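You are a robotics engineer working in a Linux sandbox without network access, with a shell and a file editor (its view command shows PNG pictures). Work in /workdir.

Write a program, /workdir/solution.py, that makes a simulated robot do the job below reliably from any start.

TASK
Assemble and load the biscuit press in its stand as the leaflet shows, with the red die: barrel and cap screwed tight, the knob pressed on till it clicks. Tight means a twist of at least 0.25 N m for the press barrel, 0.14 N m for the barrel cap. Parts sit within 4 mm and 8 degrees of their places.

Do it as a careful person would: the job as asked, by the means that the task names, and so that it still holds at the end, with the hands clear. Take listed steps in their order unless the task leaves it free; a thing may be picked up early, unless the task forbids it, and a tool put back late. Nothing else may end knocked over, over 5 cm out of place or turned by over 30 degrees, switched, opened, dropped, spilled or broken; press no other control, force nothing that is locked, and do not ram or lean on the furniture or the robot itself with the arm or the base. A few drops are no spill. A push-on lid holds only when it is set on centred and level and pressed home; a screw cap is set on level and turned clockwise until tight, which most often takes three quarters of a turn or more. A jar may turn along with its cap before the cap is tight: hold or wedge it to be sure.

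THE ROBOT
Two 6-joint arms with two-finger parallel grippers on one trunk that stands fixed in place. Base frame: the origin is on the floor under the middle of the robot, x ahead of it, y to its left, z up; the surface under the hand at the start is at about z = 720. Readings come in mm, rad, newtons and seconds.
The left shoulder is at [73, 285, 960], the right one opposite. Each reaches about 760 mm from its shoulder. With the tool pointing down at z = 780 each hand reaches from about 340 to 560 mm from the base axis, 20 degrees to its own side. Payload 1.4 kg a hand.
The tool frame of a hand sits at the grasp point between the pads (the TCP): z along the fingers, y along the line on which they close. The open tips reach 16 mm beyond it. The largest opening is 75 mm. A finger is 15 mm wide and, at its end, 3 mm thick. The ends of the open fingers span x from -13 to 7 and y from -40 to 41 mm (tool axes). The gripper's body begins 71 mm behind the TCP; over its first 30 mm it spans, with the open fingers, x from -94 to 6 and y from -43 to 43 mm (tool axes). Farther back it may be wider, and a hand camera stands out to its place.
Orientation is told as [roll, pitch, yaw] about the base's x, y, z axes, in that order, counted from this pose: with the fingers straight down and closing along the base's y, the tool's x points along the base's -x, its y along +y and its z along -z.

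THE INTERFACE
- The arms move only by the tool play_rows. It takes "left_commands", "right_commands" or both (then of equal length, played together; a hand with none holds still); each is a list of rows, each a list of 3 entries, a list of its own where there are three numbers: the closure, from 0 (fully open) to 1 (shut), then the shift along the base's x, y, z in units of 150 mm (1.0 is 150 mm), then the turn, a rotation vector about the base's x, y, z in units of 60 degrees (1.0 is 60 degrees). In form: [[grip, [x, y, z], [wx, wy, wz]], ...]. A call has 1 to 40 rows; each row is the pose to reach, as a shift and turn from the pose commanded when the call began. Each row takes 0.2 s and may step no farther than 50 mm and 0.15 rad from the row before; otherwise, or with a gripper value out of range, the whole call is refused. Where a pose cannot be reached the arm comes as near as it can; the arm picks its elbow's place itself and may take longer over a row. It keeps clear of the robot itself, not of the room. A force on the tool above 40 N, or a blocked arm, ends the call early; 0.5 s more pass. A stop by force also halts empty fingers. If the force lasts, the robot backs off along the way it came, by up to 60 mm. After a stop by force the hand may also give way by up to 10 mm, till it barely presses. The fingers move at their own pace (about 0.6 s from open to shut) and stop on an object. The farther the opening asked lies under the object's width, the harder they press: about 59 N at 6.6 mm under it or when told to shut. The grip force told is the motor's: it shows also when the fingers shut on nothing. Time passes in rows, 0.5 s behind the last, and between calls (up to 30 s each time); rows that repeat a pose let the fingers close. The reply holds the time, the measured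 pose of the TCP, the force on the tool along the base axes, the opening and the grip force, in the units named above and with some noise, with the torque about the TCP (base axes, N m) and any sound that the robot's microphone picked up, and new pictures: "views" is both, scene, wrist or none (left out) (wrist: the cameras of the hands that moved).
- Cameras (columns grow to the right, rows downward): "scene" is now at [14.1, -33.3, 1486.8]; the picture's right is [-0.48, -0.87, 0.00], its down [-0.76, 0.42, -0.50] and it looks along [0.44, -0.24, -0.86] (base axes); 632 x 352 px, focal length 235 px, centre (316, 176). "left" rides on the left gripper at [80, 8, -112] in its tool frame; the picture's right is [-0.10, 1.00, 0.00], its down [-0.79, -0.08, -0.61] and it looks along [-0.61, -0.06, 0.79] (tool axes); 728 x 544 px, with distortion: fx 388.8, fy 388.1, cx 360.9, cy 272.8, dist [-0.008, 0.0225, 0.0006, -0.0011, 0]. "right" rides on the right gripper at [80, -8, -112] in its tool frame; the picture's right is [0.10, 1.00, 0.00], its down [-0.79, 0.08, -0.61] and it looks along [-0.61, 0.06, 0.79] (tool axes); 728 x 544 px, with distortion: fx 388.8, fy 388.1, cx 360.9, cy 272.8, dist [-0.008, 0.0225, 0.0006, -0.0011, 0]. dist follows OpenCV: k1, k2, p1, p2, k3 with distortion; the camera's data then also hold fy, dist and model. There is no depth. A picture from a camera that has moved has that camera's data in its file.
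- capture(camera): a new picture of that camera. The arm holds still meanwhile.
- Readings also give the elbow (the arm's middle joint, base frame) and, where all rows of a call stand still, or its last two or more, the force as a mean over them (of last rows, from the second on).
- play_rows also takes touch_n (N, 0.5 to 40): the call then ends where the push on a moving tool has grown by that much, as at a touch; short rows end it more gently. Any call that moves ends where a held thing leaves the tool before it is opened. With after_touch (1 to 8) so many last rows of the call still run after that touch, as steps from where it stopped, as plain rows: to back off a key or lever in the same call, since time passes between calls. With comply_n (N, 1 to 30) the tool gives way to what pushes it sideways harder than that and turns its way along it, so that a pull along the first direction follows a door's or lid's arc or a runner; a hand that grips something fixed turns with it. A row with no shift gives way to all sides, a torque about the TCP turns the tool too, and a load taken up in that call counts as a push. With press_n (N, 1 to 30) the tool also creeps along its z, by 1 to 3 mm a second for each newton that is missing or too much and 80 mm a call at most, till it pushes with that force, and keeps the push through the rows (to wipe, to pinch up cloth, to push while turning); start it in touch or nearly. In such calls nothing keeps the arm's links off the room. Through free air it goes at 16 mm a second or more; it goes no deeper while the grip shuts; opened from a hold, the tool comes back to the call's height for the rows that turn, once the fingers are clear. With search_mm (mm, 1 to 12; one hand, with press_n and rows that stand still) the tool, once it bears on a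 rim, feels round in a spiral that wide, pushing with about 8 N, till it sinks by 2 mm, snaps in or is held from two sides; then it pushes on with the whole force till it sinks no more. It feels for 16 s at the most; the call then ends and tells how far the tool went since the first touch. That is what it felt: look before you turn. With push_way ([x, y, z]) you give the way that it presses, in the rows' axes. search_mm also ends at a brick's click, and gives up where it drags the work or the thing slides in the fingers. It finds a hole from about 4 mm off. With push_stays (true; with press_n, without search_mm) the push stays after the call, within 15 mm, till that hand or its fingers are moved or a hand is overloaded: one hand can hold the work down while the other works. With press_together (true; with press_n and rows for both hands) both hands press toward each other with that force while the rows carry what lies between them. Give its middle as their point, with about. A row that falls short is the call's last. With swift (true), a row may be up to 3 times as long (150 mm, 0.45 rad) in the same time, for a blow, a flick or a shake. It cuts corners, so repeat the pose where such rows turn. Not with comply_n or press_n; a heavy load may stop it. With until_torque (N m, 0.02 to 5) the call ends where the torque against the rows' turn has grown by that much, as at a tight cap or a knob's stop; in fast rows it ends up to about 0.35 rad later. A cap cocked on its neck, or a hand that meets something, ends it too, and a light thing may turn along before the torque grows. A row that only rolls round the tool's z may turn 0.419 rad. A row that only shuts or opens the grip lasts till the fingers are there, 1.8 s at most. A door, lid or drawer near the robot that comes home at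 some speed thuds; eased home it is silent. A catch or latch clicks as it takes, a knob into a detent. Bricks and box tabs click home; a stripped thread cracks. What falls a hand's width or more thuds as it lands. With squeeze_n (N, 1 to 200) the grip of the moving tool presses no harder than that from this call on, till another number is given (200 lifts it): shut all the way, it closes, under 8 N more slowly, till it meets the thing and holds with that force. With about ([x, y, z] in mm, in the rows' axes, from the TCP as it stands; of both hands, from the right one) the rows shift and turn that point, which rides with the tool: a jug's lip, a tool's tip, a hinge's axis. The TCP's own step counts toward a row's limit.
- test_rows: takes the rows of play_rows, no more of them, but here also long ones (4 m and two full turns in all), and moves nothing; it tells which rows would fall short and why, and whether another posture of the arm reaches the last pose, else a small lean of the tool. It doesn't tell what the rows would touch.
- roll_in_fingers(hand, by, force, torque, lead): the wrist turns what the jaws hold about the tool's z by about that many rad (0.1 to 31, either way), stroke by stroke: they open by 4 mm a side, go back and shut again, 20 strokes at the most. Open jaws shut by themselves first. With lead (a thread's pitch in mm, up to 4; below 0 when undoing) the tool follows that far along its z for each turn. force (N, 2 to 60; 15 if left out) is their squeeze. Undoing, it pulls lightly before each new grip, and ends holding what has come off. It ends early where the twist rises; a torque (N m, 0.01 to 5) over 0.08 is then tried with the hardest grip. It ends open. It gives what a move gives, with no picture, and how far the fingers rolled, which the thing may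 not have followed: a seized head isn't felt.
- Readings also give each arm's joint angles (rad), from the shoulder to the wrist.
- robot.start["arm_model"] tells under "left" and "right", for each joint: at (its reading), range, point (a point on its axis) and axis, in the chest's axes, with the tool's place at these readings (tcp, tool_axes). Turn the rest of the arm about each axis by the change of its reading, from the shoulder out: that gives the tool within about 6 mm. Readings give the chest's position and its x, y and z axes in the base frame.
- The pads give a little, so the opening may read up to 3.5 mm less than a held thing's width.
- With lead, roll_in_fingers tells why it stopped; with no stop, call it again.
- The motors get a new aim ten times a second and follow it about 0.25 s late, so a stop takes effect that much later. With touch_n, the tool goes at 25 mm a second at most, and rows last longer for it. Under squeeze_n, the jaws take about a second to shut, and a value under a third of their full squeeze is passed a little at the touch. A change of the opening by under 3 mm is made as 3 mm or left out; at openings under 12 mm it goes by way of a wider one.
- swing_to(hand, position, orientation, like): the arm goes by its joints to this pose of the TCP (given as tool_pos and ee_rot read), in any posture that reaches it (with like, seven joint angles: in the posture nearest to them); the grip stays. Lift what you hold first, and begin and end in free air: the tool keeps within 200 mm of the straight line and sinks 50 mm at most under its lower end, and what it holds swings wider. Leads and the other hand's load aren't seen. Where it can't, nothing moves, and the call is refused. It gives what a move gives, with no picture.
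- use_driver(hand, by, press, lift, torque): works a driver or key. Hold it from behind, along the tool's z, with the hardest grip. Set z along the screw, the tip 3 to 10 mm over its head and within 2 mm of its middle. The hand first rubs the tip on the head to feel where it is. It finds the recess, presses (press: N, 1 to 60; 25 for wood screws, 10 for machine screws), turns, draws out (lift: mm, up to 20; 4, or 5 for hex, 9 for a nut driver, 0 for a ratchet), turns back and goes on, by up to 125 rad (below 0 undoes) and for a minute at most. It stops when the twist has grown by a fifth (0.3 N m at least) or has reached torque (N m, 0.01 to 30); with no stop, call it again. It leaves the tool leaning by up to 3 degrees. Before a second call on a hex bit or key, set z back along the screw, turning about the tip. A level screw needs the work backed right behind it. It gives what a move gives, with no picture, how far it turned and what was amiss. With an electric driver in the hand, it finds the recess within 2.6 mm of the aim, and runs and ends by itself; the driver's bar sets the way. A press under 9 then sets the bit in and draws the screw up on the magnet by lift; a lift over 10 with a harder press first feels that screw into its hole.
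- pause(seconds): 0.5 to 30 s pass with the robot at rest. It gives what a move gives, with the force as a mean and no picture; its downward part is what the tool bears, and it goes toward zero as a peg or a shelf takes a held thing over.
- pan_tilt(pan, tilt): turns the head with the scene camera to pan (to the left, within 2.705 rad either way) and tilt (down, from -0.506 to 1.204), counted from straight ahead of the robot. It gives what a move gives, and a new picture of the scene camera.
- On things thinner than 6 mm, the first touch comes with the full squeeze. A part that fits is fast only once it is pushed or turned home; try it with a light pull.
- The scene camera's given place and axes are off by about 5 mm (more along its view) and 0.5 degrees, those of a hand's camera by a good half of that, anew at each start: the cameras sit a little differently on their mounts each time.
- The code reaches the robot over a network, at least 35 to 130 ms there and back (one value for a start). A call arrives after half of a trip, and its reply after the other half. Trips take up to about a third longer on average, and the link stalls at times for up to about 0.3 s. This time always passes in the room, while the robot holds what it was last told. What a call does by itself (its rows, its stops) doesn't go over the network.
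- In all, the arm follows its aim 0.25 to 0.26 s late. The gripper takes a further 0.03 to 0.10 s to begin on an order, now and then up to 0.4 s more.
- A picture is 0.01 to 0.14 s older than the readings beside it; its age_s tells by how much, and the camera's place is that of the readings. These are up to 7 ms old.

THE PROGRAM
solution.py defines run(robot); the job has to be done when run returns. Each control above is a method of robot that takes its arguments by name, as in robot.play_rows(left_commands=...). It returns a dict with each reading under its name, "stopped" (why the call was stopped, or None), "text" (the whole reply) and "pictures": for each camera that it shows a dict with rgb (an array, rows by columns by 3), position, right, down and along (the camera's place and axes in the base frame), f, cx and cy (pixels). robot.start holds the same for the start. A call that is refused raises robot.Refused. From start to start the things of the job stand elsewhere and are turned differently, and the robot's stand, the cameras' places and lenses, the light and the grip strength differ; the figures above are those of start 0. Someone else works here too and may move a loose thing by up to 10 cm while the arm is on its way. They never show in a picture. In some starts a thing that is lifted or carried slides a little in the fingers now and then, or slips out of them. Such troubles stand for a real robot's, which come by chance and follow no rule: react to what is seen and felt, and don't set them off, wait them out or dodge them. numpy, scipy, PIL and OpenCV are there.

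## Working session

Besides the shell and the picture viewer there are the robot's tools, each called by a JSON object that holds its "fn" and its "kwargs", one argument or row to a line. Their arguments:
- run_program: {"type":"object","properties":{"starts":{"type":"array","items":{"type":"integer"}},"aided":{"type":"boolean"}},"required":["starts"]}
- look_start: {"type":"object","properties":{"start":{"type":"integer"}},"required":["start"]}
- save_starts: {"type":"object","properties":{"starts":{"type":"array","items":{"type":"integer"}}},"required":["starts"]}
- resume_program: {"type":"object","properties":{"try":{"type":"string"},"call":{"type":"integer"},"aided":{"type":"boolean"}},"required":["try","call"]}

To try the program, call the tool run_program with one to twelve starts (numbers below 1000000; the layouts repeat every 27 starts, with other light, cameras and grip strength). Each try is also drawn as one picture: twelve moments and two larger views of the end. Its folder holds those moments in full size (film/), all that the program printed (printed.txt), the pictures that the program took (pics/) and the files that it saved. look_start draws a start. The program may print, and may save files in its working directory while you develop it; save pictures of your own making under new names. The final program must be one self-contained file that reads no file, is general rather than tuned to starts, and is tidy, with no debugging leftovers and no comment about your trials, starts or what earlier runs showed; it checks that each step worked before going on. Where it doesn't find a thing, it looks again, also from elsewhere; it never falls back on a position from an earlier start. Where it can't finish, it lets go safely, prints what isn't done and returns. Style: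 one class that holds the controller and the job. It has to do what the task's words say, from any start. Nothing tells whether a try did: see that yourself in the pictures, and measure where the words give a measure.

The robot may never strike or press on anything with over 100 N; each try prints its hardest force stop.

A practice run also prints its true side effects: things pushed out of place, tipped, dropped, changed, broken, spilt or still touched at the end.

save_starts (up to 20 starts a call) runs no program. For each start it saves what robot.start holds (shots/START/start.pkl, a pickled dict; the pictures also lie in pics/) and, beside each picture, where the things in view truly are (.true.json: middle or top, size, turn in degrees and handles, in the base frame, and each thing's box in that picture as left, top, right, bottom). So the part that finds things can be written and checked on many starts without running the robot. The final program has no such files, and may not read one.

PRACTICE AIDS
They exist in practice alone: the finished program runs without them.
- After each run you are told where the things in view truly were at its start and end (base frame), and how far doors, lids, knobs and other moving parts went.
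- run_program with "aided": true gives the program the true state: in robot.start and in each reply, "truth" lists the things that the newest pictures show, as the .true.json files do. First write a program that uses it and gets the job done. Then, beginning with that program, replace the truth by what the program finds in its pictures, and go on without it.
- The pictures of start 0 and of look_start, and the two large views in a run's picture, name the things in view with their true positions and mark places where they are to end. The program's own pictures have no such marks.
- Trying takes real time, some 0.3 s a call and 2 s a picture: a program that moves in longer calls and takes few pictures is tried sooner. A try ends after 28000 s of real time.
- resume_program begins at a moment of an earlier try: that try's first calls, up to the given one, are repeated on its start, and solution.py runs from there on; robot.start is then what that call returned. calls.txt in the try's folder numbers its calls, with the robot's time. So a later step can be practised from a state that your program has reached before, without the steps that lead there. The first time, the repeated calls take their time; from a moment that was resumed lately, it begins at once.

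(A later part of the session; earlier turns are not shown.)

```bash
cd /workdir; cat dev/harness.py dev/build.py dev/ed.py dev/rl.py dev/lg.sh dev/pl.sh
```

```text
# ======================= dev harness =======================
import pickle, time, copy, traceback, os
np.set_printoptions(precision=2, suppress=True, linewidth=220)
LOGF = open('out.txt', 'w', buffering=1)
def log(*a): print(*a, file=LOGF)
def slim(r): return {**r, "pictures": {c: {a: x for a, x in p.items() if a != "rgb"} for c, p in (r.get("pictures") or {}).items()}}
class Tap:
    def __init__(s, r): s.r = r; s.start = r.start; s.Refused = r.Refused; s.calls = [('start', {}, r.start)]; s.n = 0
    def __getattr__(s, name):
        def f(**k):
            t = time.time(); r = getattr(s.r, name)(**k); s.n += 1; s.calls.append((name, k, slim(r)))
            o = {a: b for a, b in k.items() if not a.endswith('_commands') and a != 'views'}
            h = next((a[:-9] for a in k if a.endswith('_commands')), None)
            if h and name != 'test_rows' and (set(o) - {'touch_n'} or r.get('stopped')):
                extra = [l for l in r['text'].split('\n') if not l.startswith(('t:', 'left_', 'right_', 'chest', 'head pan', 'left joints', 'right joints', 'truth', 'views', 'picture'))]
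                log('   #%d' % s.n, h, len(k[h + '_commands']), o, 'F', r[h + '_wrist_force'], 'M', r[h + '_moment'], 'w', r[h + '_gripper_width'], r[h + '_finger_force'], '|', ' '.join(extra)[:400])
            else:
                for l in r.get('text', '').split('\n'):
                    if 'sound' in l or 'heard' in l: log('   #%d' % s.n, l[:200])
            return r
        return f
def state(b): return copy.deepcopy({k: v for k, v in b.__dict__.items() if k not in ('robot', 'reply')})
SNAPS = []
def brief(a):
    if isinstance(a, np.ndarray): return '%s<%.0f' % (a[:3, 3].round(1), lean(a) / DEG) if a.shape == (4, 4) else str(a.round(1)) if a.size < 7 else 'arr'
    if isinstance(a, (list, tuple)): return '(' + ','.join(brief(x) for x in a[:4]) + ')' if not (a and isinstance(a[0], Record)) else '%d views' % len(a)
    if isinstance(a, Record): return 'R{' + ' '.join('%s=%s' % (k, brief(v)) for k, v in a.__dict__.items() if k in ('hand', 'cost', 'tilt', 'spots', 'support')) + '}'
    return '%.2f' % a if isinstance(a, float) else str(a)
def trace(name, result=False):
    f = getattr(BiscuitPress, name, None)
    if f is None: return
    def g(b, *a, **k):
        if not result: log('#%d t%.0f %s' % (b.robot.n, b.reply['t'], name), *map(brief, a)); SNAPS.append((name, b.robot.n, a, state(b))) if name in CHECKPOINTS else None
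        t = time.time(); r = f(b, *a, **k)
        if result: log('#%d t%.0f %s' % (b.robot.n, b.reply['t'], name), *map(brief, a), '->', brief(r), '%.1fs' % (time.time() - t))
        return r
    setattr(BiscuitPress, name, g)
CHECKPOINTS = ('advance', 'survey', 'secure')
_study = BiscuitPress.study
def study(b, hand, picture, fingers=False):
    pre = state(b); SNAPS.append(('study', b.robot.n, (hand, fingers), pre))
    v = _study(b, hand, picture, fingers); SNAPS.append(('studied', b.robot.n, (hand, v.eye), state(b)))
    log('   #%d look %s' % (b.robot.n, hand), ' '.join('%s%s:%.2f/%.0f' % ('' if x.good else '!', k.replace(' die', ''), x.support, x.surprise) for k, x in v.seen.items()))
    return v
BiscuitPress.study = study
for n_ in 'survey secure advance push_stand pick insert screw set_down recover locate withdraw check_seat shift_plunger'.split(): trace(n_)
for n_ in 'find plan enter tighten wind brace click_on'.split(): trace(n_, True)
def miss(b, name):
    e = (b.world(name) @ pose(MODELS[name].centre) - b.seat(name, MODELS[name].centre[2]))[:3, 3]
    return 'xy %s h %.1f lean %.1f' % (e[:2].round(1), b.height(name), lean(b.world(name)) / DEG)
_in_place = BiscuitPress.in_place
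def in_place(b, name):
    r = _in_place(b, name)
    if b.parents[name] == 'stand': log('   in_place', name, r, miss(b, name), tru(b.reply, *b.watch))
    return r
BiscuitPress.in_place = in_place
TN = {'stand': 'press stand', 'ring': 'winged nose ring', 'die': 'flower die', 'barrel': 'press barrel', 'dough': 'dough log', 'plunger': 'plunger', 'cap': 'barrel cap', 'knob': 'plunger knob'}
def tru(r, *names):
    T = {x['name']: x for x in r.get('truth', [])}
    return ' '.join('%s[%.0f %.0f %.0f y%.0f t%.0f]' % (n[:2], *T[TN[n]]['centre'], T[TN[n]]['yaw'], T[TN[n]]['tilt']) for n in names if TN[n] in T)
BiscuitPress.watch = ('stand',)
_advance = BiscuitPress.advance
def advance(b, name):
    BiscuitPress.watch = ('stand', name) + ('plunger',) * (name == 'knob'); return _advance(b, name)
BiscuitPress.advance = advance
_bear = BiscuitPress.bear
def bear(b, hand, goal=None, force=0.0, torque=0.0):
    w0 = b.world(hand); ok = _bear(b, hand, goal, force, torque); r = b.reply; w = b.world(hand); goal = w0 if goal is None else goal
    log('      #%d bear %.1f %.2f' % (b.robot.n, force, torque), 'F', r[hand + '_wrist_force'], 'M', r[hand + '_moment'], 'off', (w - goal)[:3, 3].round(1), (twist(w @ inv(goal))[3:] / DEG).round(1), 'z %.1f' % w[2, 3], 'dyaw %.2f' % (twist(w @ inv(w0))[5] / DEG), r.get('heard') or '', tru(r, *b.watch), '' if ok else 'REFUSED')
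    return ok
BiscuitPress.bear = bear
_send = BiscuitPress.send
def send(b, hand, tools, **k):
    try: return _send(b, hand, tools, **k)
    except InterruptedError as e:
        log('   #%d STOP' % b.robot.n, e, '|', ' < '.join(f.name for f in traceback.extract_stack()[-2::-1] if f.name not in ('g', 'f', '<module>'))[:120]); raise
BiscuitPress.send = send
def finish(b):
    try:
        for n in b.things(): log('end', n, b.parents[n], brief(b.world(n) @ pose(MODELS[n].centre)), brief(b.frames[n]))
    except Exception: pass
    calls = [(n, k, {**r, 'pictures': {c: {a: x for a, x in p.items() if a != 'rgb'} for c, p in (r.get('pictures') or {}).items()}}) for n, k, r in b.robot.calls]
    pickle.dump((calls, SNAPS), open('log.pkl', 'wb'))
def job(b, until=None):
    names = list(JOB)
    if not hasattr(b, 'first'): b.persist(b.survey)
    for name in names[names.index(getattr(b, 'first', 'ring')):names.index(until) if until else None]: b.persist(b.advance, name)
def body(b):
    if hasattr(b, 'first'): job(b); b.home is None or b.persist(b.push_stand, b.home.stand); b.persist(b.withdraw)
    else: b.run()
def run(robot):
    tap = Tap(robot)
    if 'RESUME' in globals():
        import base64, zlib
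        tap.start, tap.n, a, st = pickle.loads(zlib.decompress(base64.b64decode(RESUME)))
        b = BiscuitPress(tap); b.__dict__.update(st); b.reply = robot.start; b.first = a[0]
        tap.calls = [('start', {}, tap.start)] + [('skip', {}, {})] * (tap.n - 1) + [('resume', {}, {**robot.start, 'pictures': {}})]
    else:
        for h in SIDE: tap.start.setdefault('pictures', {}).setdefault(h, dict(position=[0, 0, 0], right=[1, 0, 0], down=[0, 1, 0], along=[0, 0, 1]))
        b = BiscuitPress(tap)
    try: body(b)
    except Exception: log(traceback.format_exc()); print(traceback.format_exc()[-600:])
    finally: finish(b)
import glob,sys,os,pickle,base64,zlib
src=''.join(open(f).read() for f in sorted(glob.glob('/workdir/dev/src/[0-9]*.py')))
open('/workdir/dev/main.py','w').write(src)
args=[a for a in sys.argv[1:] if ':' not in a];res=[a for a in sys.argv[1:] if ':' in a]
if args:
    if args[0]!='final': src+='\n\n'+open('/workdir/dev/harness.py').read()+'\n'+''.join(open('/workdir/dev/'+a+'.py').read() for a in args if a!='dev')
    if res:  # RUN:START:CALL -> state at an 'advance' snapshot
        run,start,call=map(int,res[0].split(':'));d=glob.glob('/workdir/runs/%03d_start%d*'%(run,start))[0]
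        calls,snaps=pickle.load(open(d+'/log.pkl','rb'));k,n,a,st=[x for x in snaps if x[0] in('advance','mark') and x[1]==call][-1]
        src+='\nRESUME=%r\n'%base64.b64encode(zlib.compress(pickle.dumps((calls[0][2],n,a,st))));print('resume',d,n,a)
    open('/workdir/solution.py','w').write(src)
"ed(file, old, new) and defn(file, source of a def replacing the one of the same name)"
import re,glob
def path(n): return glob.glob('/workdir/dev/src/%s*.py'%n)[0]
def ed(n,old,new,count=1):
    p=path(n);s=open(p).read();assert s.count(old)>=1,('missing',old);assert count!=1 or s.count(old)==1,('many',old);open(p,'w').write(s.replace(old,new))
def span(s,name,ind):
    m=re.search(r'^%sdef %s\('%(ind,name),s,re.M)
    if not m: return None
    e=re.search(r'\n\n+(?= {0,%d}\S)|\n*\Z'%len(ind),s[m.start():]);return m.start(),m.start()+e.start()
def defn(src,after=None):
    src=src.strip('\n');ind,name=re.match(r'( *)def (\w+)',src).groups()
    for p in sorted(glob.glob('/workdir/dev/src/*.py')):
        s=open(p).read();sp=span(s,name,ind)
        if sp: open(p,'w').write(s[:sp[0]]+src+s[sp[1]:]);return
    for p in sorted(glob.glob('/workdir/dev/src/*.py')):
        s=open(p).read();sp=after and span(s,after,ind)
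        if sp: open(p,'w').write(s[:sp[1]]+('\n\n' if ind else '\n\n\n')+src+s[sp[1]:]);return
    raise KeyError(name)
def rm(name,ind='    '):
    for p in sorted(glob.glob('/workdir/dev/src/*.py')):
        s=open(p).read();sp=span(s,name,ind)
        if sp: open(p,'w').write(s[:sp[0]].rstrip('\n')+s[sp[1]:]);return
    raise KeyError(name)
"load harness logs"
import sys,pickle,glob,time,copy;sys.path.insert(0,'/workdir/dev')
from main import *
from PIL import Image
from truths import truth
from sheet import sheet
np.set_printoptions(precision=1,suppress=True,linewidth=220)
TN={'stand':'press stand','ring':'winged nose ring','die':'flower die','green die':'clover die','yellow die':'ring die','barrel':'press barrel','dough':'dough log','plunger':'plunger','cap':'barrel cap','knob':'plunger knob','board':'white prep board'}
def dirs(n,s='*'): return sorted(glob.glob(f'/workdir/runs/{int(n):03d}_start{s}'),key=lambda d:int(d.split('start')[-1]))
class Run:
    def __init__(s,d,start=None):
        if start is not None: d=dirs(d,start)[0]
        s.d=d;s.start=int(d.split('start')[-1].split('_')[0]);s.calls,s.snaps=pickle.load(open(d+'/log.pkl','rb'))
        s.files=sorted((f for f in glob.glob(d+'/pics/*.png') if not f.split('/')[-1].startswith('000')),key=lambda f:int(f.split('/')[-1].split('_')[0]))
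        s.pn={};k=0
        for i,c in enumerate(s.calls):
            for cam in (c[2]['pictures'] if i else ()): s.pn[i,cam]=s.files[k];assert s.files[k].endswith(cam+'.png');k+=1
    def pic(s,n,cam): return {**s.calls[n][2]['pictures'][cam],'rgb':np.array(Image.open(s.pn[n,cam]).convert('RGB'))}
    def bot(s,n,kind='study'):
        k,n,a,st=[x for x in s.snaps if x[0]==kind and x[1]==n][0];b=BiscuitPress.__new__(BiscuitPress);b.__dict__.update(copy.deepcopy(st));b.reply=s.calls[n][2];b.views=[];return b,a
    def looks(s): return [(x[1],x[2][0]) for x in s.snaps if x[0]=='study']
    def restudy(s,n):
        b,(h,f)=s.bot(n);v=b.study(h,s.pic(n,h),f);return b,v
def overlay(b,v,rgb,names=None,crop=None):
    im=(255*(rgb/255.)**0.8).astype(np.uint8);eye=b.world('board')@v.eye
    for n in names or b.things():
        p,_=sight(v,MODELS[n],inv(eye)@b.world(n),b.occluders(v.camera,n));r=v.seen.get(n)
        for u in project(v,carry(inv(eye)@b.world(n),p))[::1]: cv2.circle(im,tuple((u*16).round().astype(int)),10,(0,220,0) if r is None or r.good else (255,0,255),-1,cv2.LINE_AA,4)
    return np.ascontiguousarray(im[::-1,::-1])
def show(run,ns,cols=2,over=True,scale=1.0):
    ims=[]
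    for n in ns:
        b,(h,eye)=run.bot(n,'studied');b0,v=run.restudy(n);v.eye=eye;rgb=run.pic(n,h)['rgb']
        ims.append(overlay(b,v,rgb) if over else np.ascontiguousarray(rgb[::-1,::-1]))
    sheet(ims,cols,'/tmp/s.png',scale,ns)
def terr(b,s,n):
    T=truth(s%27);B=T['white prep board'];Bp=pose([*B['centre'][:2],730],Z*B['yaw']*DEG)
    f=inv(b.world('board'))@b.world(n);sk=carry(f,MODELS[n].skin);c=carry(f,MODELS[n].centre[None])[0]
    return c-carry(inv(Bp),np.array([T[TN[n]]['centre']]))[0],lean(f)/DEG-T[TN[n]]['tilt']
#!/bin/bash
# lg.sh run start [from-pattern] [to-pattern]
f=$(ls -d /workdir/runs/$(printf %03d $1)_start$2/out.txt | tail -1)
awk -v a="${3:-advance ring}" -v b="${4:-^end }" '$0~a{f=1} f&&$0~b{exit} f' $f | grep -v '^  File\|^    [a-z].*[(=]\|^ *[~^]' | grep -v "${X:-touch_n.*| $\|settle}" | sed -E 's/ (green|yellow|board):[0-9.]+\/[0-9]+//g; s/; the commanded pose is now the measured one//; s/stopped in row/STOP row/' | cut -c1-${W:-260}
#!/bin/bash
export OMP_NUM_THREADS=1 OPENBLAS_NUM_THREADS=1; cd /workdir/dev; cp /tmp/p.txt /tmp/p_old.txt 2>/dev/null
(python t_plan.py 'range(0,27,2)' > /tmp/p1.txt & python t_plan.py 'range(1,27,2)' > /tmp/p2.txt; wait); sort -n /tmp/p1.txt /tmp/p2.txt > /tmp/p.txt
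```

```bash
cd /workdir/dev; cat src/3_vision.py; cat t_plan.py; cat t_peck.py | head -60; ls
```

```text
# ---------------------------------------------------------------- pictures

def ramp(values, low, high):
    return np.clip((values - low) / (high - low), 0, 1)


def smooth(rgb):
    return cv2.GaussianBlur(np.float32(rgb), (0, 0), 0.7)


def gradients(view):
    image = smooth(view.rgb)
    return cv2.Sobel(image, -1, 1, 0, scale=1 / 8), cv2.Sobel(image, -1, 0, 1, scale=1 / 8)


def make_view(picture):
    """A picture with its lens and its colour classes (0 to 255); free marks the usable pixels."""
    red, green, blue = cv2.split(smooth(picture["rgb"]))
    bright = np.maximum(np.maximum(red, green), blue) + 10
    shade = bright / np.percentile(np.minimum(green, red), 92)
    tints = {"red": ramp((red - np.maximum(green, blue)) / bright, 0.25, 0.4),
             "green": ramp((green - np.maximum(red, blue)) / bright, 0.04, 0.14)}
    tints["yellow"] = ramp((np.minimum(red, green) - blue) / bright, 0.16, 0.26) * (1 - tints["red"])
    plain = 1 - np.maximum.reduce(list(tints.values()))
    tints.update(dark=ramp(shade, 0.62, 0.45) * plain, dim=ramp(shade, 0.9, 0.7),
                 steel=ramp(shade, 0.08, 0.2) * plain, pale=ramp(shade, 0.6, 0.8))
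    return Record(rgb=picture["rgb"], tints={name: np.uint8(255 * tint) for name, tint in tints.items()},
                  focal=np.float32([picture["f"], picture.get("fy", picture["f"])]),
                  centre=np.float32([picture["cx"], picture["cy"]]),
                  lens=np.float32(picture.get("dist", np.zeros(5))),
                  free=np.ones(red.shape, np.uint8), flow=None, ahead=None, seen={})


def camera_pose(picture):
    axes = np.array([picture["right"], picture["down"], picture["along"]], float).T
    return pose(picture["position"], Rotation.from_matrix(axes).as_rotvec())


def project(view, points):
    """Pixels of points in the camera's frame."""
    depth = np.maximum(points[..., 2], 1)
    x, y = points[..., 0] / depth, points[..., 1] / depth
    k1, k2, p1, p2, _ = view.lens
    r = np.minimum(x * x + y * y, 3)
    gain = 1 + r * (k1 + r * k2) + 2 * (p1 * y + p2 * x).clip(-0.01, 0.01)
    return np.stack([x * gain + p2 * r, y * gain + p1 * r], -1) * view.focal + view.centre


def sample(image, pixels):
    """Image values at an (m, n, 2) array of pixels; zero outside."""
    return cv2.remap(image, np.float32(pixels).clip(-9, 9999), None, cv2.INTER_LINEAR)


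def cover(view, free, points):
    """Clear the mask where a convex piece lies, given by its corners in the camera's frame."""
    if points[:, 2].min() > 5:
        corners = cv2.convexHull(project(view, points).round().astype(np.int32))
        cv2.fillConvexPoly(free, corners, 0)
        cv2.polylines(free, [corners], True, 0, 5)


def flow(view, blur):
    """Edge directions as doubled-angle vectors of about unit length, blurred."""
    if view.flow is None:
        dx, dy = gradients(view)
        xx, yy, xy = (cv2.transform(pair, np.full((1, 3), 1 / 3)) for pair in (dx * dx, dy * dy, dx * dy))
        weight = view.free / (xx + yy + 6 + cv2.GaussianBlur(xx + yy, (0, 0), 3))
        view.flow = np.float16(np.dstack([(xx - yy) * weight, 2 * xy * weight]))
    return cv2.GaussianBlur(np.float32(view.flow), (0, 0), blur)


def edges(shape, eye):
    """Edge points and tangents of a shape that it does not itself hide from the eye."""
    sides = []
    for r, z0, z1 in shape.walls:
        opening = np.arccos(r / max(r, np.hypot(eye[0], eye[1])))
        for angle in np.arctan2(eye[1], eye[0]) + np.array([opening, -opening]):
            sides.append([(r * np.cos(angle), r * np.sin(angle), z) for z in (z0, z1)])
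    points, tangents = (np.vstack(pair) for pair in zip((shape.points, shape.tangents), along(sides, 2)))
    shown = ~hidden(shape, points, eye)
    return points[shown], tangents[shown]


def concealed(points, others):
    """Which points of the camera's frame lie behind other things, given as (shape, pose)."""
    out = np.zeros(len(points), bool)
    for shape, frame in others:
        back = inv(frame)
        out |= hidden(shape, carry(back, points), back[:3, 3], -0.3)
    return out


def sight(view, shape, frame, others):
    """The edges of a shape at a pose (camera frame) that the picture can show."""
    points, tangents = edges(shape, inv(frame)[:3, 3])
    seen = carry(frame, points)
    pixels = project(view, seen)
    shown = (seen[:, 2] > 30) & (pixels > 3).all(1) & (pixels < np.array(view.free.shape[::-1]) - 4).all(1)
    free = sample(view.free, pixels[None])[0] > 0
    shown &= free if view.ahead is None else free | (seen @ view.ahead[:3] + view.ahead[3] > 0)
    shown[shown] = ~concealed(seen[shown], others)
    return points[shown], tangents[shown]


def image_normals(view, frame, points, tangents):
    pixels = project(view, carry(frame, points))
    way = project(view, carry(frame, points + 0.1 * tangents)) - pixels
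    return pixels, way[:, ::-1] * (-1, 1) / (norm(way, axis=1, keepdims=True) + 1e-9)


def thin(points, tangents, most):
    keep = np.linspace(0, len(points) - 1, min(most, len(points))).astype(int)
    return points[keep], tangents[keep]


def colour_votes(view, shape, frames, middle, free, others=()):
    """For poses near a middle one: the summed colour agreement of the tint points, and how many show."""
    agree, shown = np.zeros((2, len(frames)))
    eye = inv(middle)[:3, 3]
    for tint, points in shape.tints:
        if len(shape.walls):
            points = carry(spin(Z, np.arctan2(eye[1], eye[0])), points)
            points = points[(distance(shape, points) < 0) | ~hidden(shape, points, eye)]
        points = points[~concealed(carry(middle, points), others)]
        if len(points):
            pixels = project(view, carry(np.float32(frames), np.float32(points)))
            usable = sample(free, pixels)
            agree += (sample(view.tints[tint], pixels) * usable).sum(1) / 255
            shown += usable.sum(1)
    return agree, shown


def edge_votes(view, frames, middle, points, tangents, field, free):
    """For poses near a middle one: the summed edge agreement of the points, and how many show."""
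    x, y = image_normals(view, middle, points, tangents)[1].T
    pixels = project(view, carry(np.float32(frames), np.float32(points)))
    found, usable = sample(field, pixels), sample(free, pixels)
    return (found[..., 0] * usable) @ (x * x - y * y) + (found[..., 1] * usable) @ (2 * x * y), usable.sum(1)


def pixel_slopes(view, frame, points, normals):
    """How a small motion of the frame moves each point's pixel along its normal."""
    seen = carry(frame, points)
    pull = normals * view.focal / seen[:, 2:]
    pull = np.c_[pull, -(pull * seen[:, :2]).sum(1) / seen[:, 2]] @ frame[:3, :3]
    return np.c_[pull, np.cross(points, pull)]


def anneal(view, shape, guess, cov, others):
    """Coarse pose search: ever narrower random draws from the prior, kept by edges and colour.

    The wider the prior is in the picture, the more searches are made; each gives one pose.
    """
    points, tangents = thin(*sight(view, shape, guess, others), 110)
    if len(points) < 12:
        return
    root = np.linalg.cholesky(cov)
    slopes = pixel_slopes(view, guess, points, image_normals(view, guess, points, tangents)[1])
    doubt = np.sqrt(((slopes @ root) ** 2).sum(1).mean())
    for _ in range(int(np.clip(doubt / 4, 1, 8))):
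        best, width = np.zeros((1, 6)), 1.3
        while doubt * width > 1.2:
            count = int(np.clip(150 * doubt * width, 600, 6000))
            draws = np.vstack([best, CHANCE.choice(best, count) + width * CHANCE.standard_normal((count, 6))])
            frames = guess @ nudge(draws @ root.T)
            field = flow(view, 4 if doubt * width > 14 else 2.5 if doubt * width > 5 else 1.2)
            score = edge_votes(view, frames, frames[0], points, tangents, field, view.free)[0] / len(points)
            agree, shown = colour_votes(view, shape, frames, frames[0], view.free, others)
            score *= (agree + 2) / (shown + 2) * np.exp(-0.004 * (draws**2).sum(1))
            best, width = draws[np.argsort(-score)[:25]], width * 0.4
        yield guess @ nudge(root @ best[0])


def edge_offsets(contrast, pixels, normals, reach):
    """The three strongest edges across each pixel's normal: their offsets and weights."""
    steps = np.arange(-reach - 1, reach + 1.01, 0.5)
    line = pixels[:, None] + steps[:, None] * normals[:, None]
    dx, dy = (sample(image, line) for image in contrast)
    x, y = normals[:, 0, None, None], normals[:, 1, None, None]
    across, aside = (np.sqrt((g**2).mean(2)) for g in (dx * x + dy * y, dy * x - dx * y))
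    before, here, after = across[:, :-2], across[:, 1:-1], across[:, 2:]
    peak = (here > before) & (here >= after) & (here > 1.2) & (aside[:, 1:-1] < 0.5 * here + 0.3)
    offsets = steps[1:-1] + 0.25 * (before - after) / np.minimum(before - 2 * here + after, -1e-6)
    order = np.argsort(-here * peak, 1)[:, :3]
    return np.take_along_axis(offsets * peak, order, 1), np.take_along_axis(ramp(here, 0, 8) * peak, order, 1)


def refine(view, shape, frame, guess, cov, others):
    """Pull a pose onto the picture's edges, against a prior; None if too little of the shape shows."""
    prior, contrast = inv(cov), gradients(view)
    for reach, scale in ((4, 2), (3, 1.2), (2, 0.7)):
        points, tangents = sight(view, shape, frame, others)
        if len(points) < 16:
            return None
        pixels, normals = image_normals(view, frame, points, tangents)
        offsets, strengths = edge_offsets(contrast, pixels, normals, reach)
        slopes, rows = pixel_slopes(view, frame, points, normals), np.arange(len(points))
        for _ in range(4):
            misses = offsets - ((project(view, carry(frame, points)) - pixels) * normals).sum(1)[:, None]
            weights = strengths / (1 + (misses / scale) ** 2) ** 2
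            miss, weight = misses[rows, weights.argmax(1)], weights.max(1)
            information = prior + slopes.T @ (slopes * weight[:, None])
            pull = slopes.T @ (weight * miss) - prior @ twist(inv(guess) @ frame)
            frame = frame @ nudge(solve(information, pull))
    step = twist(inv(guess) @ frame)
    agree, shown = colour_votes(view, shape, frame[None], frame, view.free, others)
    allowed = np.maximum(1, 0.45 * view.focal[0] / carry(frame, points)[:, 2])
    matched = ((abs(misses) < allowed[:, None]) * ramp(strengths, 0, 0.3)).max(1)
    support = matched.mean() * (agree[0] + 3) / (shown[0] + 3)
    return Record(frame=frame, cov=inv(information), support=support, surprise=step @ prior @ step,
                  count=len(points), share=len(points) / len(edges(shape, inv(frame)[:3, 3])[0]))


def fit(view, shape, guess, cov, others=()):
    """The best fit of a shape to a picture from a prior pose (camera frame), or None."""
    results = [refine(view, shape, start, guess, cov, others) for start in anneal(view, shape, guess, cov, others)]
    return max(filter(None, results), key=lambda result: result.support - result.surprise / 200, default=None)


def in_view(view, point, margin=90):
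    """Whether a point of the camera's frame lies in or near the picture."""
    pixel = project(view, point)
    return point[2] > 40 and (pixel > -margin).all() and (pixel < np.array(view.free.shape[::-1]) + margin).all()


def shows(view, name):
    """Whether a picture has confirmed a thing."""
    return name in view.seen and view.seen[name].good


def shortlist(shape, views, masks, groups, tile=120.0, count=8):
    """The most promising distinct poses among groups of candidates (turn, positions), over all views."""
    sources = [(view, inv(view.eye), flow(view, 2.0), free) for view, free in zip(views, masks)]
    scores, poses = [np.zeros(0)], [np.zeros((0, 4, 4))]
    for turn, spots in groups:
        tiles = np.floor(spots[:, :2] / tile) @ (1, 1000)
        for key in np.unique(tiles):
            frames = pose(spots[tiles == key]) @ turn
            middle = pose(spots[tiles == key].mean(0)) @ turn
            usable = [source for source in sources if in_view(source[0], (source[1] @ middle)[:3, 3])]
            usable = sorted(usable, key=lambda source: norm((source[1] @ middle)[:3, 3]))[:4]
            agree, shown = sum((np.array(colour_votes(view, shape, back @ frames, back @ middle, free))
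                                for view, back, _, free in usable), np.zeros((2, len(frames))))
            colour = agree / (shown + 1)
            frames, colour = frames[colour > 0.45], colour[colour > 0.45]
            if len(frames):
                agree, shown = sum(np.array(edge_votes(
                    view, back @ frames, back @ middle, *thin(*edges(shape, inv(back @ middle)[:3, 3]), 60),
                    field, free)) for view, back, field, free in usable)
                score = agree / (shown + 40) * colour
                kept = np.argsort(score)[-40:]
                scores.append(score[kept])
                poses.append(frames[kept])
    poses, best = np.vstack(poses)[np.argsort(-np.concatenate(scores))], []
    while len(poses) and len(best) < count:
        best.append(poses[0])
        poses = poses[(norm(poses[:, :3, 3] - best[-1][:3, 3], axis=1) > 14)
                      | (poses[:, :3, 2] @ best[-1][:3, 2] < 0.7)]
    return best


def grid(*axes):
    return np.stack(np.meshgrid(*axes, indexing="ij"), -1).reshape(-1, len(axes))

from rl import *
def world(s):
    st=pickle.load(open(f'/workdir/shots/{s}/start.pkl','rb'));b=BiscuitPress(Record(start=st));T=truth(s)
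    B=T['white prep board'];Bp=pose([*B['centre'][:2],730],Z*B['yaw']*DEG);b.believe('board',Bp,spread(1,1))
    for n in list(MODELS)[1:]:
        if TN[n] not in T: continue
        t=T[TN[n]];c=carry(inv(Bp),np.array([t['centre']]))[0];R=spin(Z,(t['yaw']-B['yaw'])*DEG)
        if t['tilt']>60: R=R@spin(Y,-t['tilt']*DEG)
        elif t['tilt']:
            o=np.array([np.sign(c[0]),0,0]) if abs(c[0])>355 and abs(c[1])<138 else np.array([0,np.sign(c[1]),0]);R=spin(np.cross(Z,o),t['tilt']*DEG)@R
        f=pose(c)@R@pose(-MODELS[n].centre)
        if not t['tilt']: f[2,3]=0
        b.believe(n,f,spread(1,1),'board')
    for h in SIDE: b.joints[h]=backward(h,pose((275,370*SIDE[h],1005),Z*0.3*SIDE[h])@FINGERS_DOWN)
    return b
if __name__=='__main__':
  for s in eval(sys.argv[1]):
    b=world(s);out=[];t=time.time()
    n='barrel';o='sec:'
    for k in range(3):
        f=b.frames[n]
        if (abs((carry(f,MODELS[n].centre[None])+np.outer((-ROLL,ROLL),np.cross(f[:3,2],Z)))[:,:2])<BOARD_HALF).all(): break
        p=b.plan(n);b.frames[n]=inv(b.world('board'))@p.spots[0];o+=' %s/%.1f>%s%.0f'%(p.hand[0],p.cost,'M' if len(p.spots)>1 else 'U' if p.spots[0][2,2]>.9 else 'L',norm((b.world(n)-b.world('stand'))[:2,3]))
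    if k: out.append(o)
    for n in JOB:
        o=n[:2]+':'
        if n=='knob': b.frames['plunger']=slide(Z,16.5)@b.frames['plunger']
        for k in range(4):
            try: p=b.plan(n)
            except RuntimeError: o+=' NONE';break
            o+=' %s%.0f/%.1f'%(p.hand[0],(lambda g:np.arctan2(-g[2,0],-g[2,2])/DEG)(p.grasp),p.cost)
            if b.slack: o+='s%d'%b.slack
            if not p.spots: break
            o+='>%s'%('M' if len(p.spots)>1 else 'U' if p.spots[0][2,2]>.9 else 'L');b.frames[n]=inv(b.world('board'))@p.spots[-1]
        b.slack=0;b.believe(n,inv(b.world('stand'))@b.seat(n,JOB[n].seat),spread(1,1),'stand')
        if n in TIGHT: h,st=b.plan_stroke(n);o+=' [%s%.0f:%d]'%(h[0],lean(st[0]@FINGERS_DOWN)/DEG,5*len(st)-5)
        out.append(o);b.believe(n,inv(b.world('stand'))@b.seat(n,JOB[n].seat),spread(1,1),'stand')
    print(s,'%.0fs'%(time.time()-t),' | '.join(out),flush=True)
from rl import *
import re
TN={'stand':'press stand','ring':'winged nose ring','die':'flower die','barrel':'press barrel','dough':'dough log','plunger':'plunger','cap':'barrel cap','knob':'plunger knob'}
def pecks(run,start,name,which=0):
    r=Run(run,start);L=open(r.d+'/out.txt').read().split('\n');spans=[]
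    for l in L:
        m=re.match(r'#(\d+) t\d+ insert (\w+) '+name,l)
        if m: a=int(m[1]);h=m[2]
        m=re.match(r'#(\d+) t\d+ enter \w+ '+name+r' \S+ \S+ -> (\w+)',l)
        if m: spans.append((a,int(m[1]),h,m[2]))
    a,z,h,ok=spans[which];out=[]
    for n in range(a,z+1):
        if r.calls[n][1].get('views')=='wrist':
            b,_=r.bot(n,'studied');T={t['name']:t for t in r.calls[n][2]['truth']};Td={t['name']:t for t in r.calls[n-2][2]['truth']}
            S=b.world('stand');c=lambda k:(b.world(k)@pose(MODELS[k].centre))[:3,3]
            if TN[name] not in T or TN['stand'] not in T: continue
            bel=(c(name)-S[:3,3]);tr=np.array(T[TN[name]]['centre'])-T[TN['stand']]['centre']
            yb=(bearing(inv(S)@b.world(name))/DEG+90)%180-90;yt=(T[TN[name]]['yaw']-T[TN['stand']]['yaw']+90)%180-90
            dn=np.array(Td[TN[name]]['centre'])-T[TN['stand']]['centre'] if TN[name] in Td else np.zeros(3)
            out.append(np.r_[((tr-bel)@S[:3,:3])[:2],yt-yb,(dn@S[:3,:3])[:2],dn[2]+744,(Td[TN[name]]['yaw']-T[TN['stand']]['yaw']+90)%180-90,Td[TN[name]]['tilt']])
    out=np.array(out);v=(c(name)-b.world((h,'camera'))[:3,3])@S[:3,:3]
    print(run,start,h,ok,'sight',(v/norm(v)).round(2),'tool',(b.world(h)[:3,2]@S[:3,:3]).round(2),'n',len(out),'bias xy,yaw',out[2:,:3].mean(0).round(1) if len(out)>2 else out[:,:3].mean(0).round(1),'| down xy z yaw tilt',out[2:,3:].mean(0).round(1) if len(out)>2 else '', 'sd',out[2:,3:].std(0).round(1) if len(out)>2 else '')
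    return r,out
__pycache__
ba.pkl
ba.py
base.py
build.py
cal1.py
ed.py
fake.py
fing.pkl
fing.py
geo.py
harness.py
kerr.py
kerr2.py
kerr3.py
kin.py
lg.sh
logs.py
main.py
ov.py
pl.sh
py.sh
rl.py
sheet.py
src
t_board.py
t_body.py
t_body2.py
t_dbg.py
t_far.py
t_filter.py
t_find.py
t_first.py
t_inn.py
t_lag.py
t_match.py
t_mem.py
t_mis.py
t_peck.py
t_plan.py
t_rel.py
t_sup.py
truths.py
vis.py
x_body.py
x_far.py
x_kp.py
x_lag.py
x_lim.py
x_press.py
x_pull.py
x_survey.py
x_two.py
```

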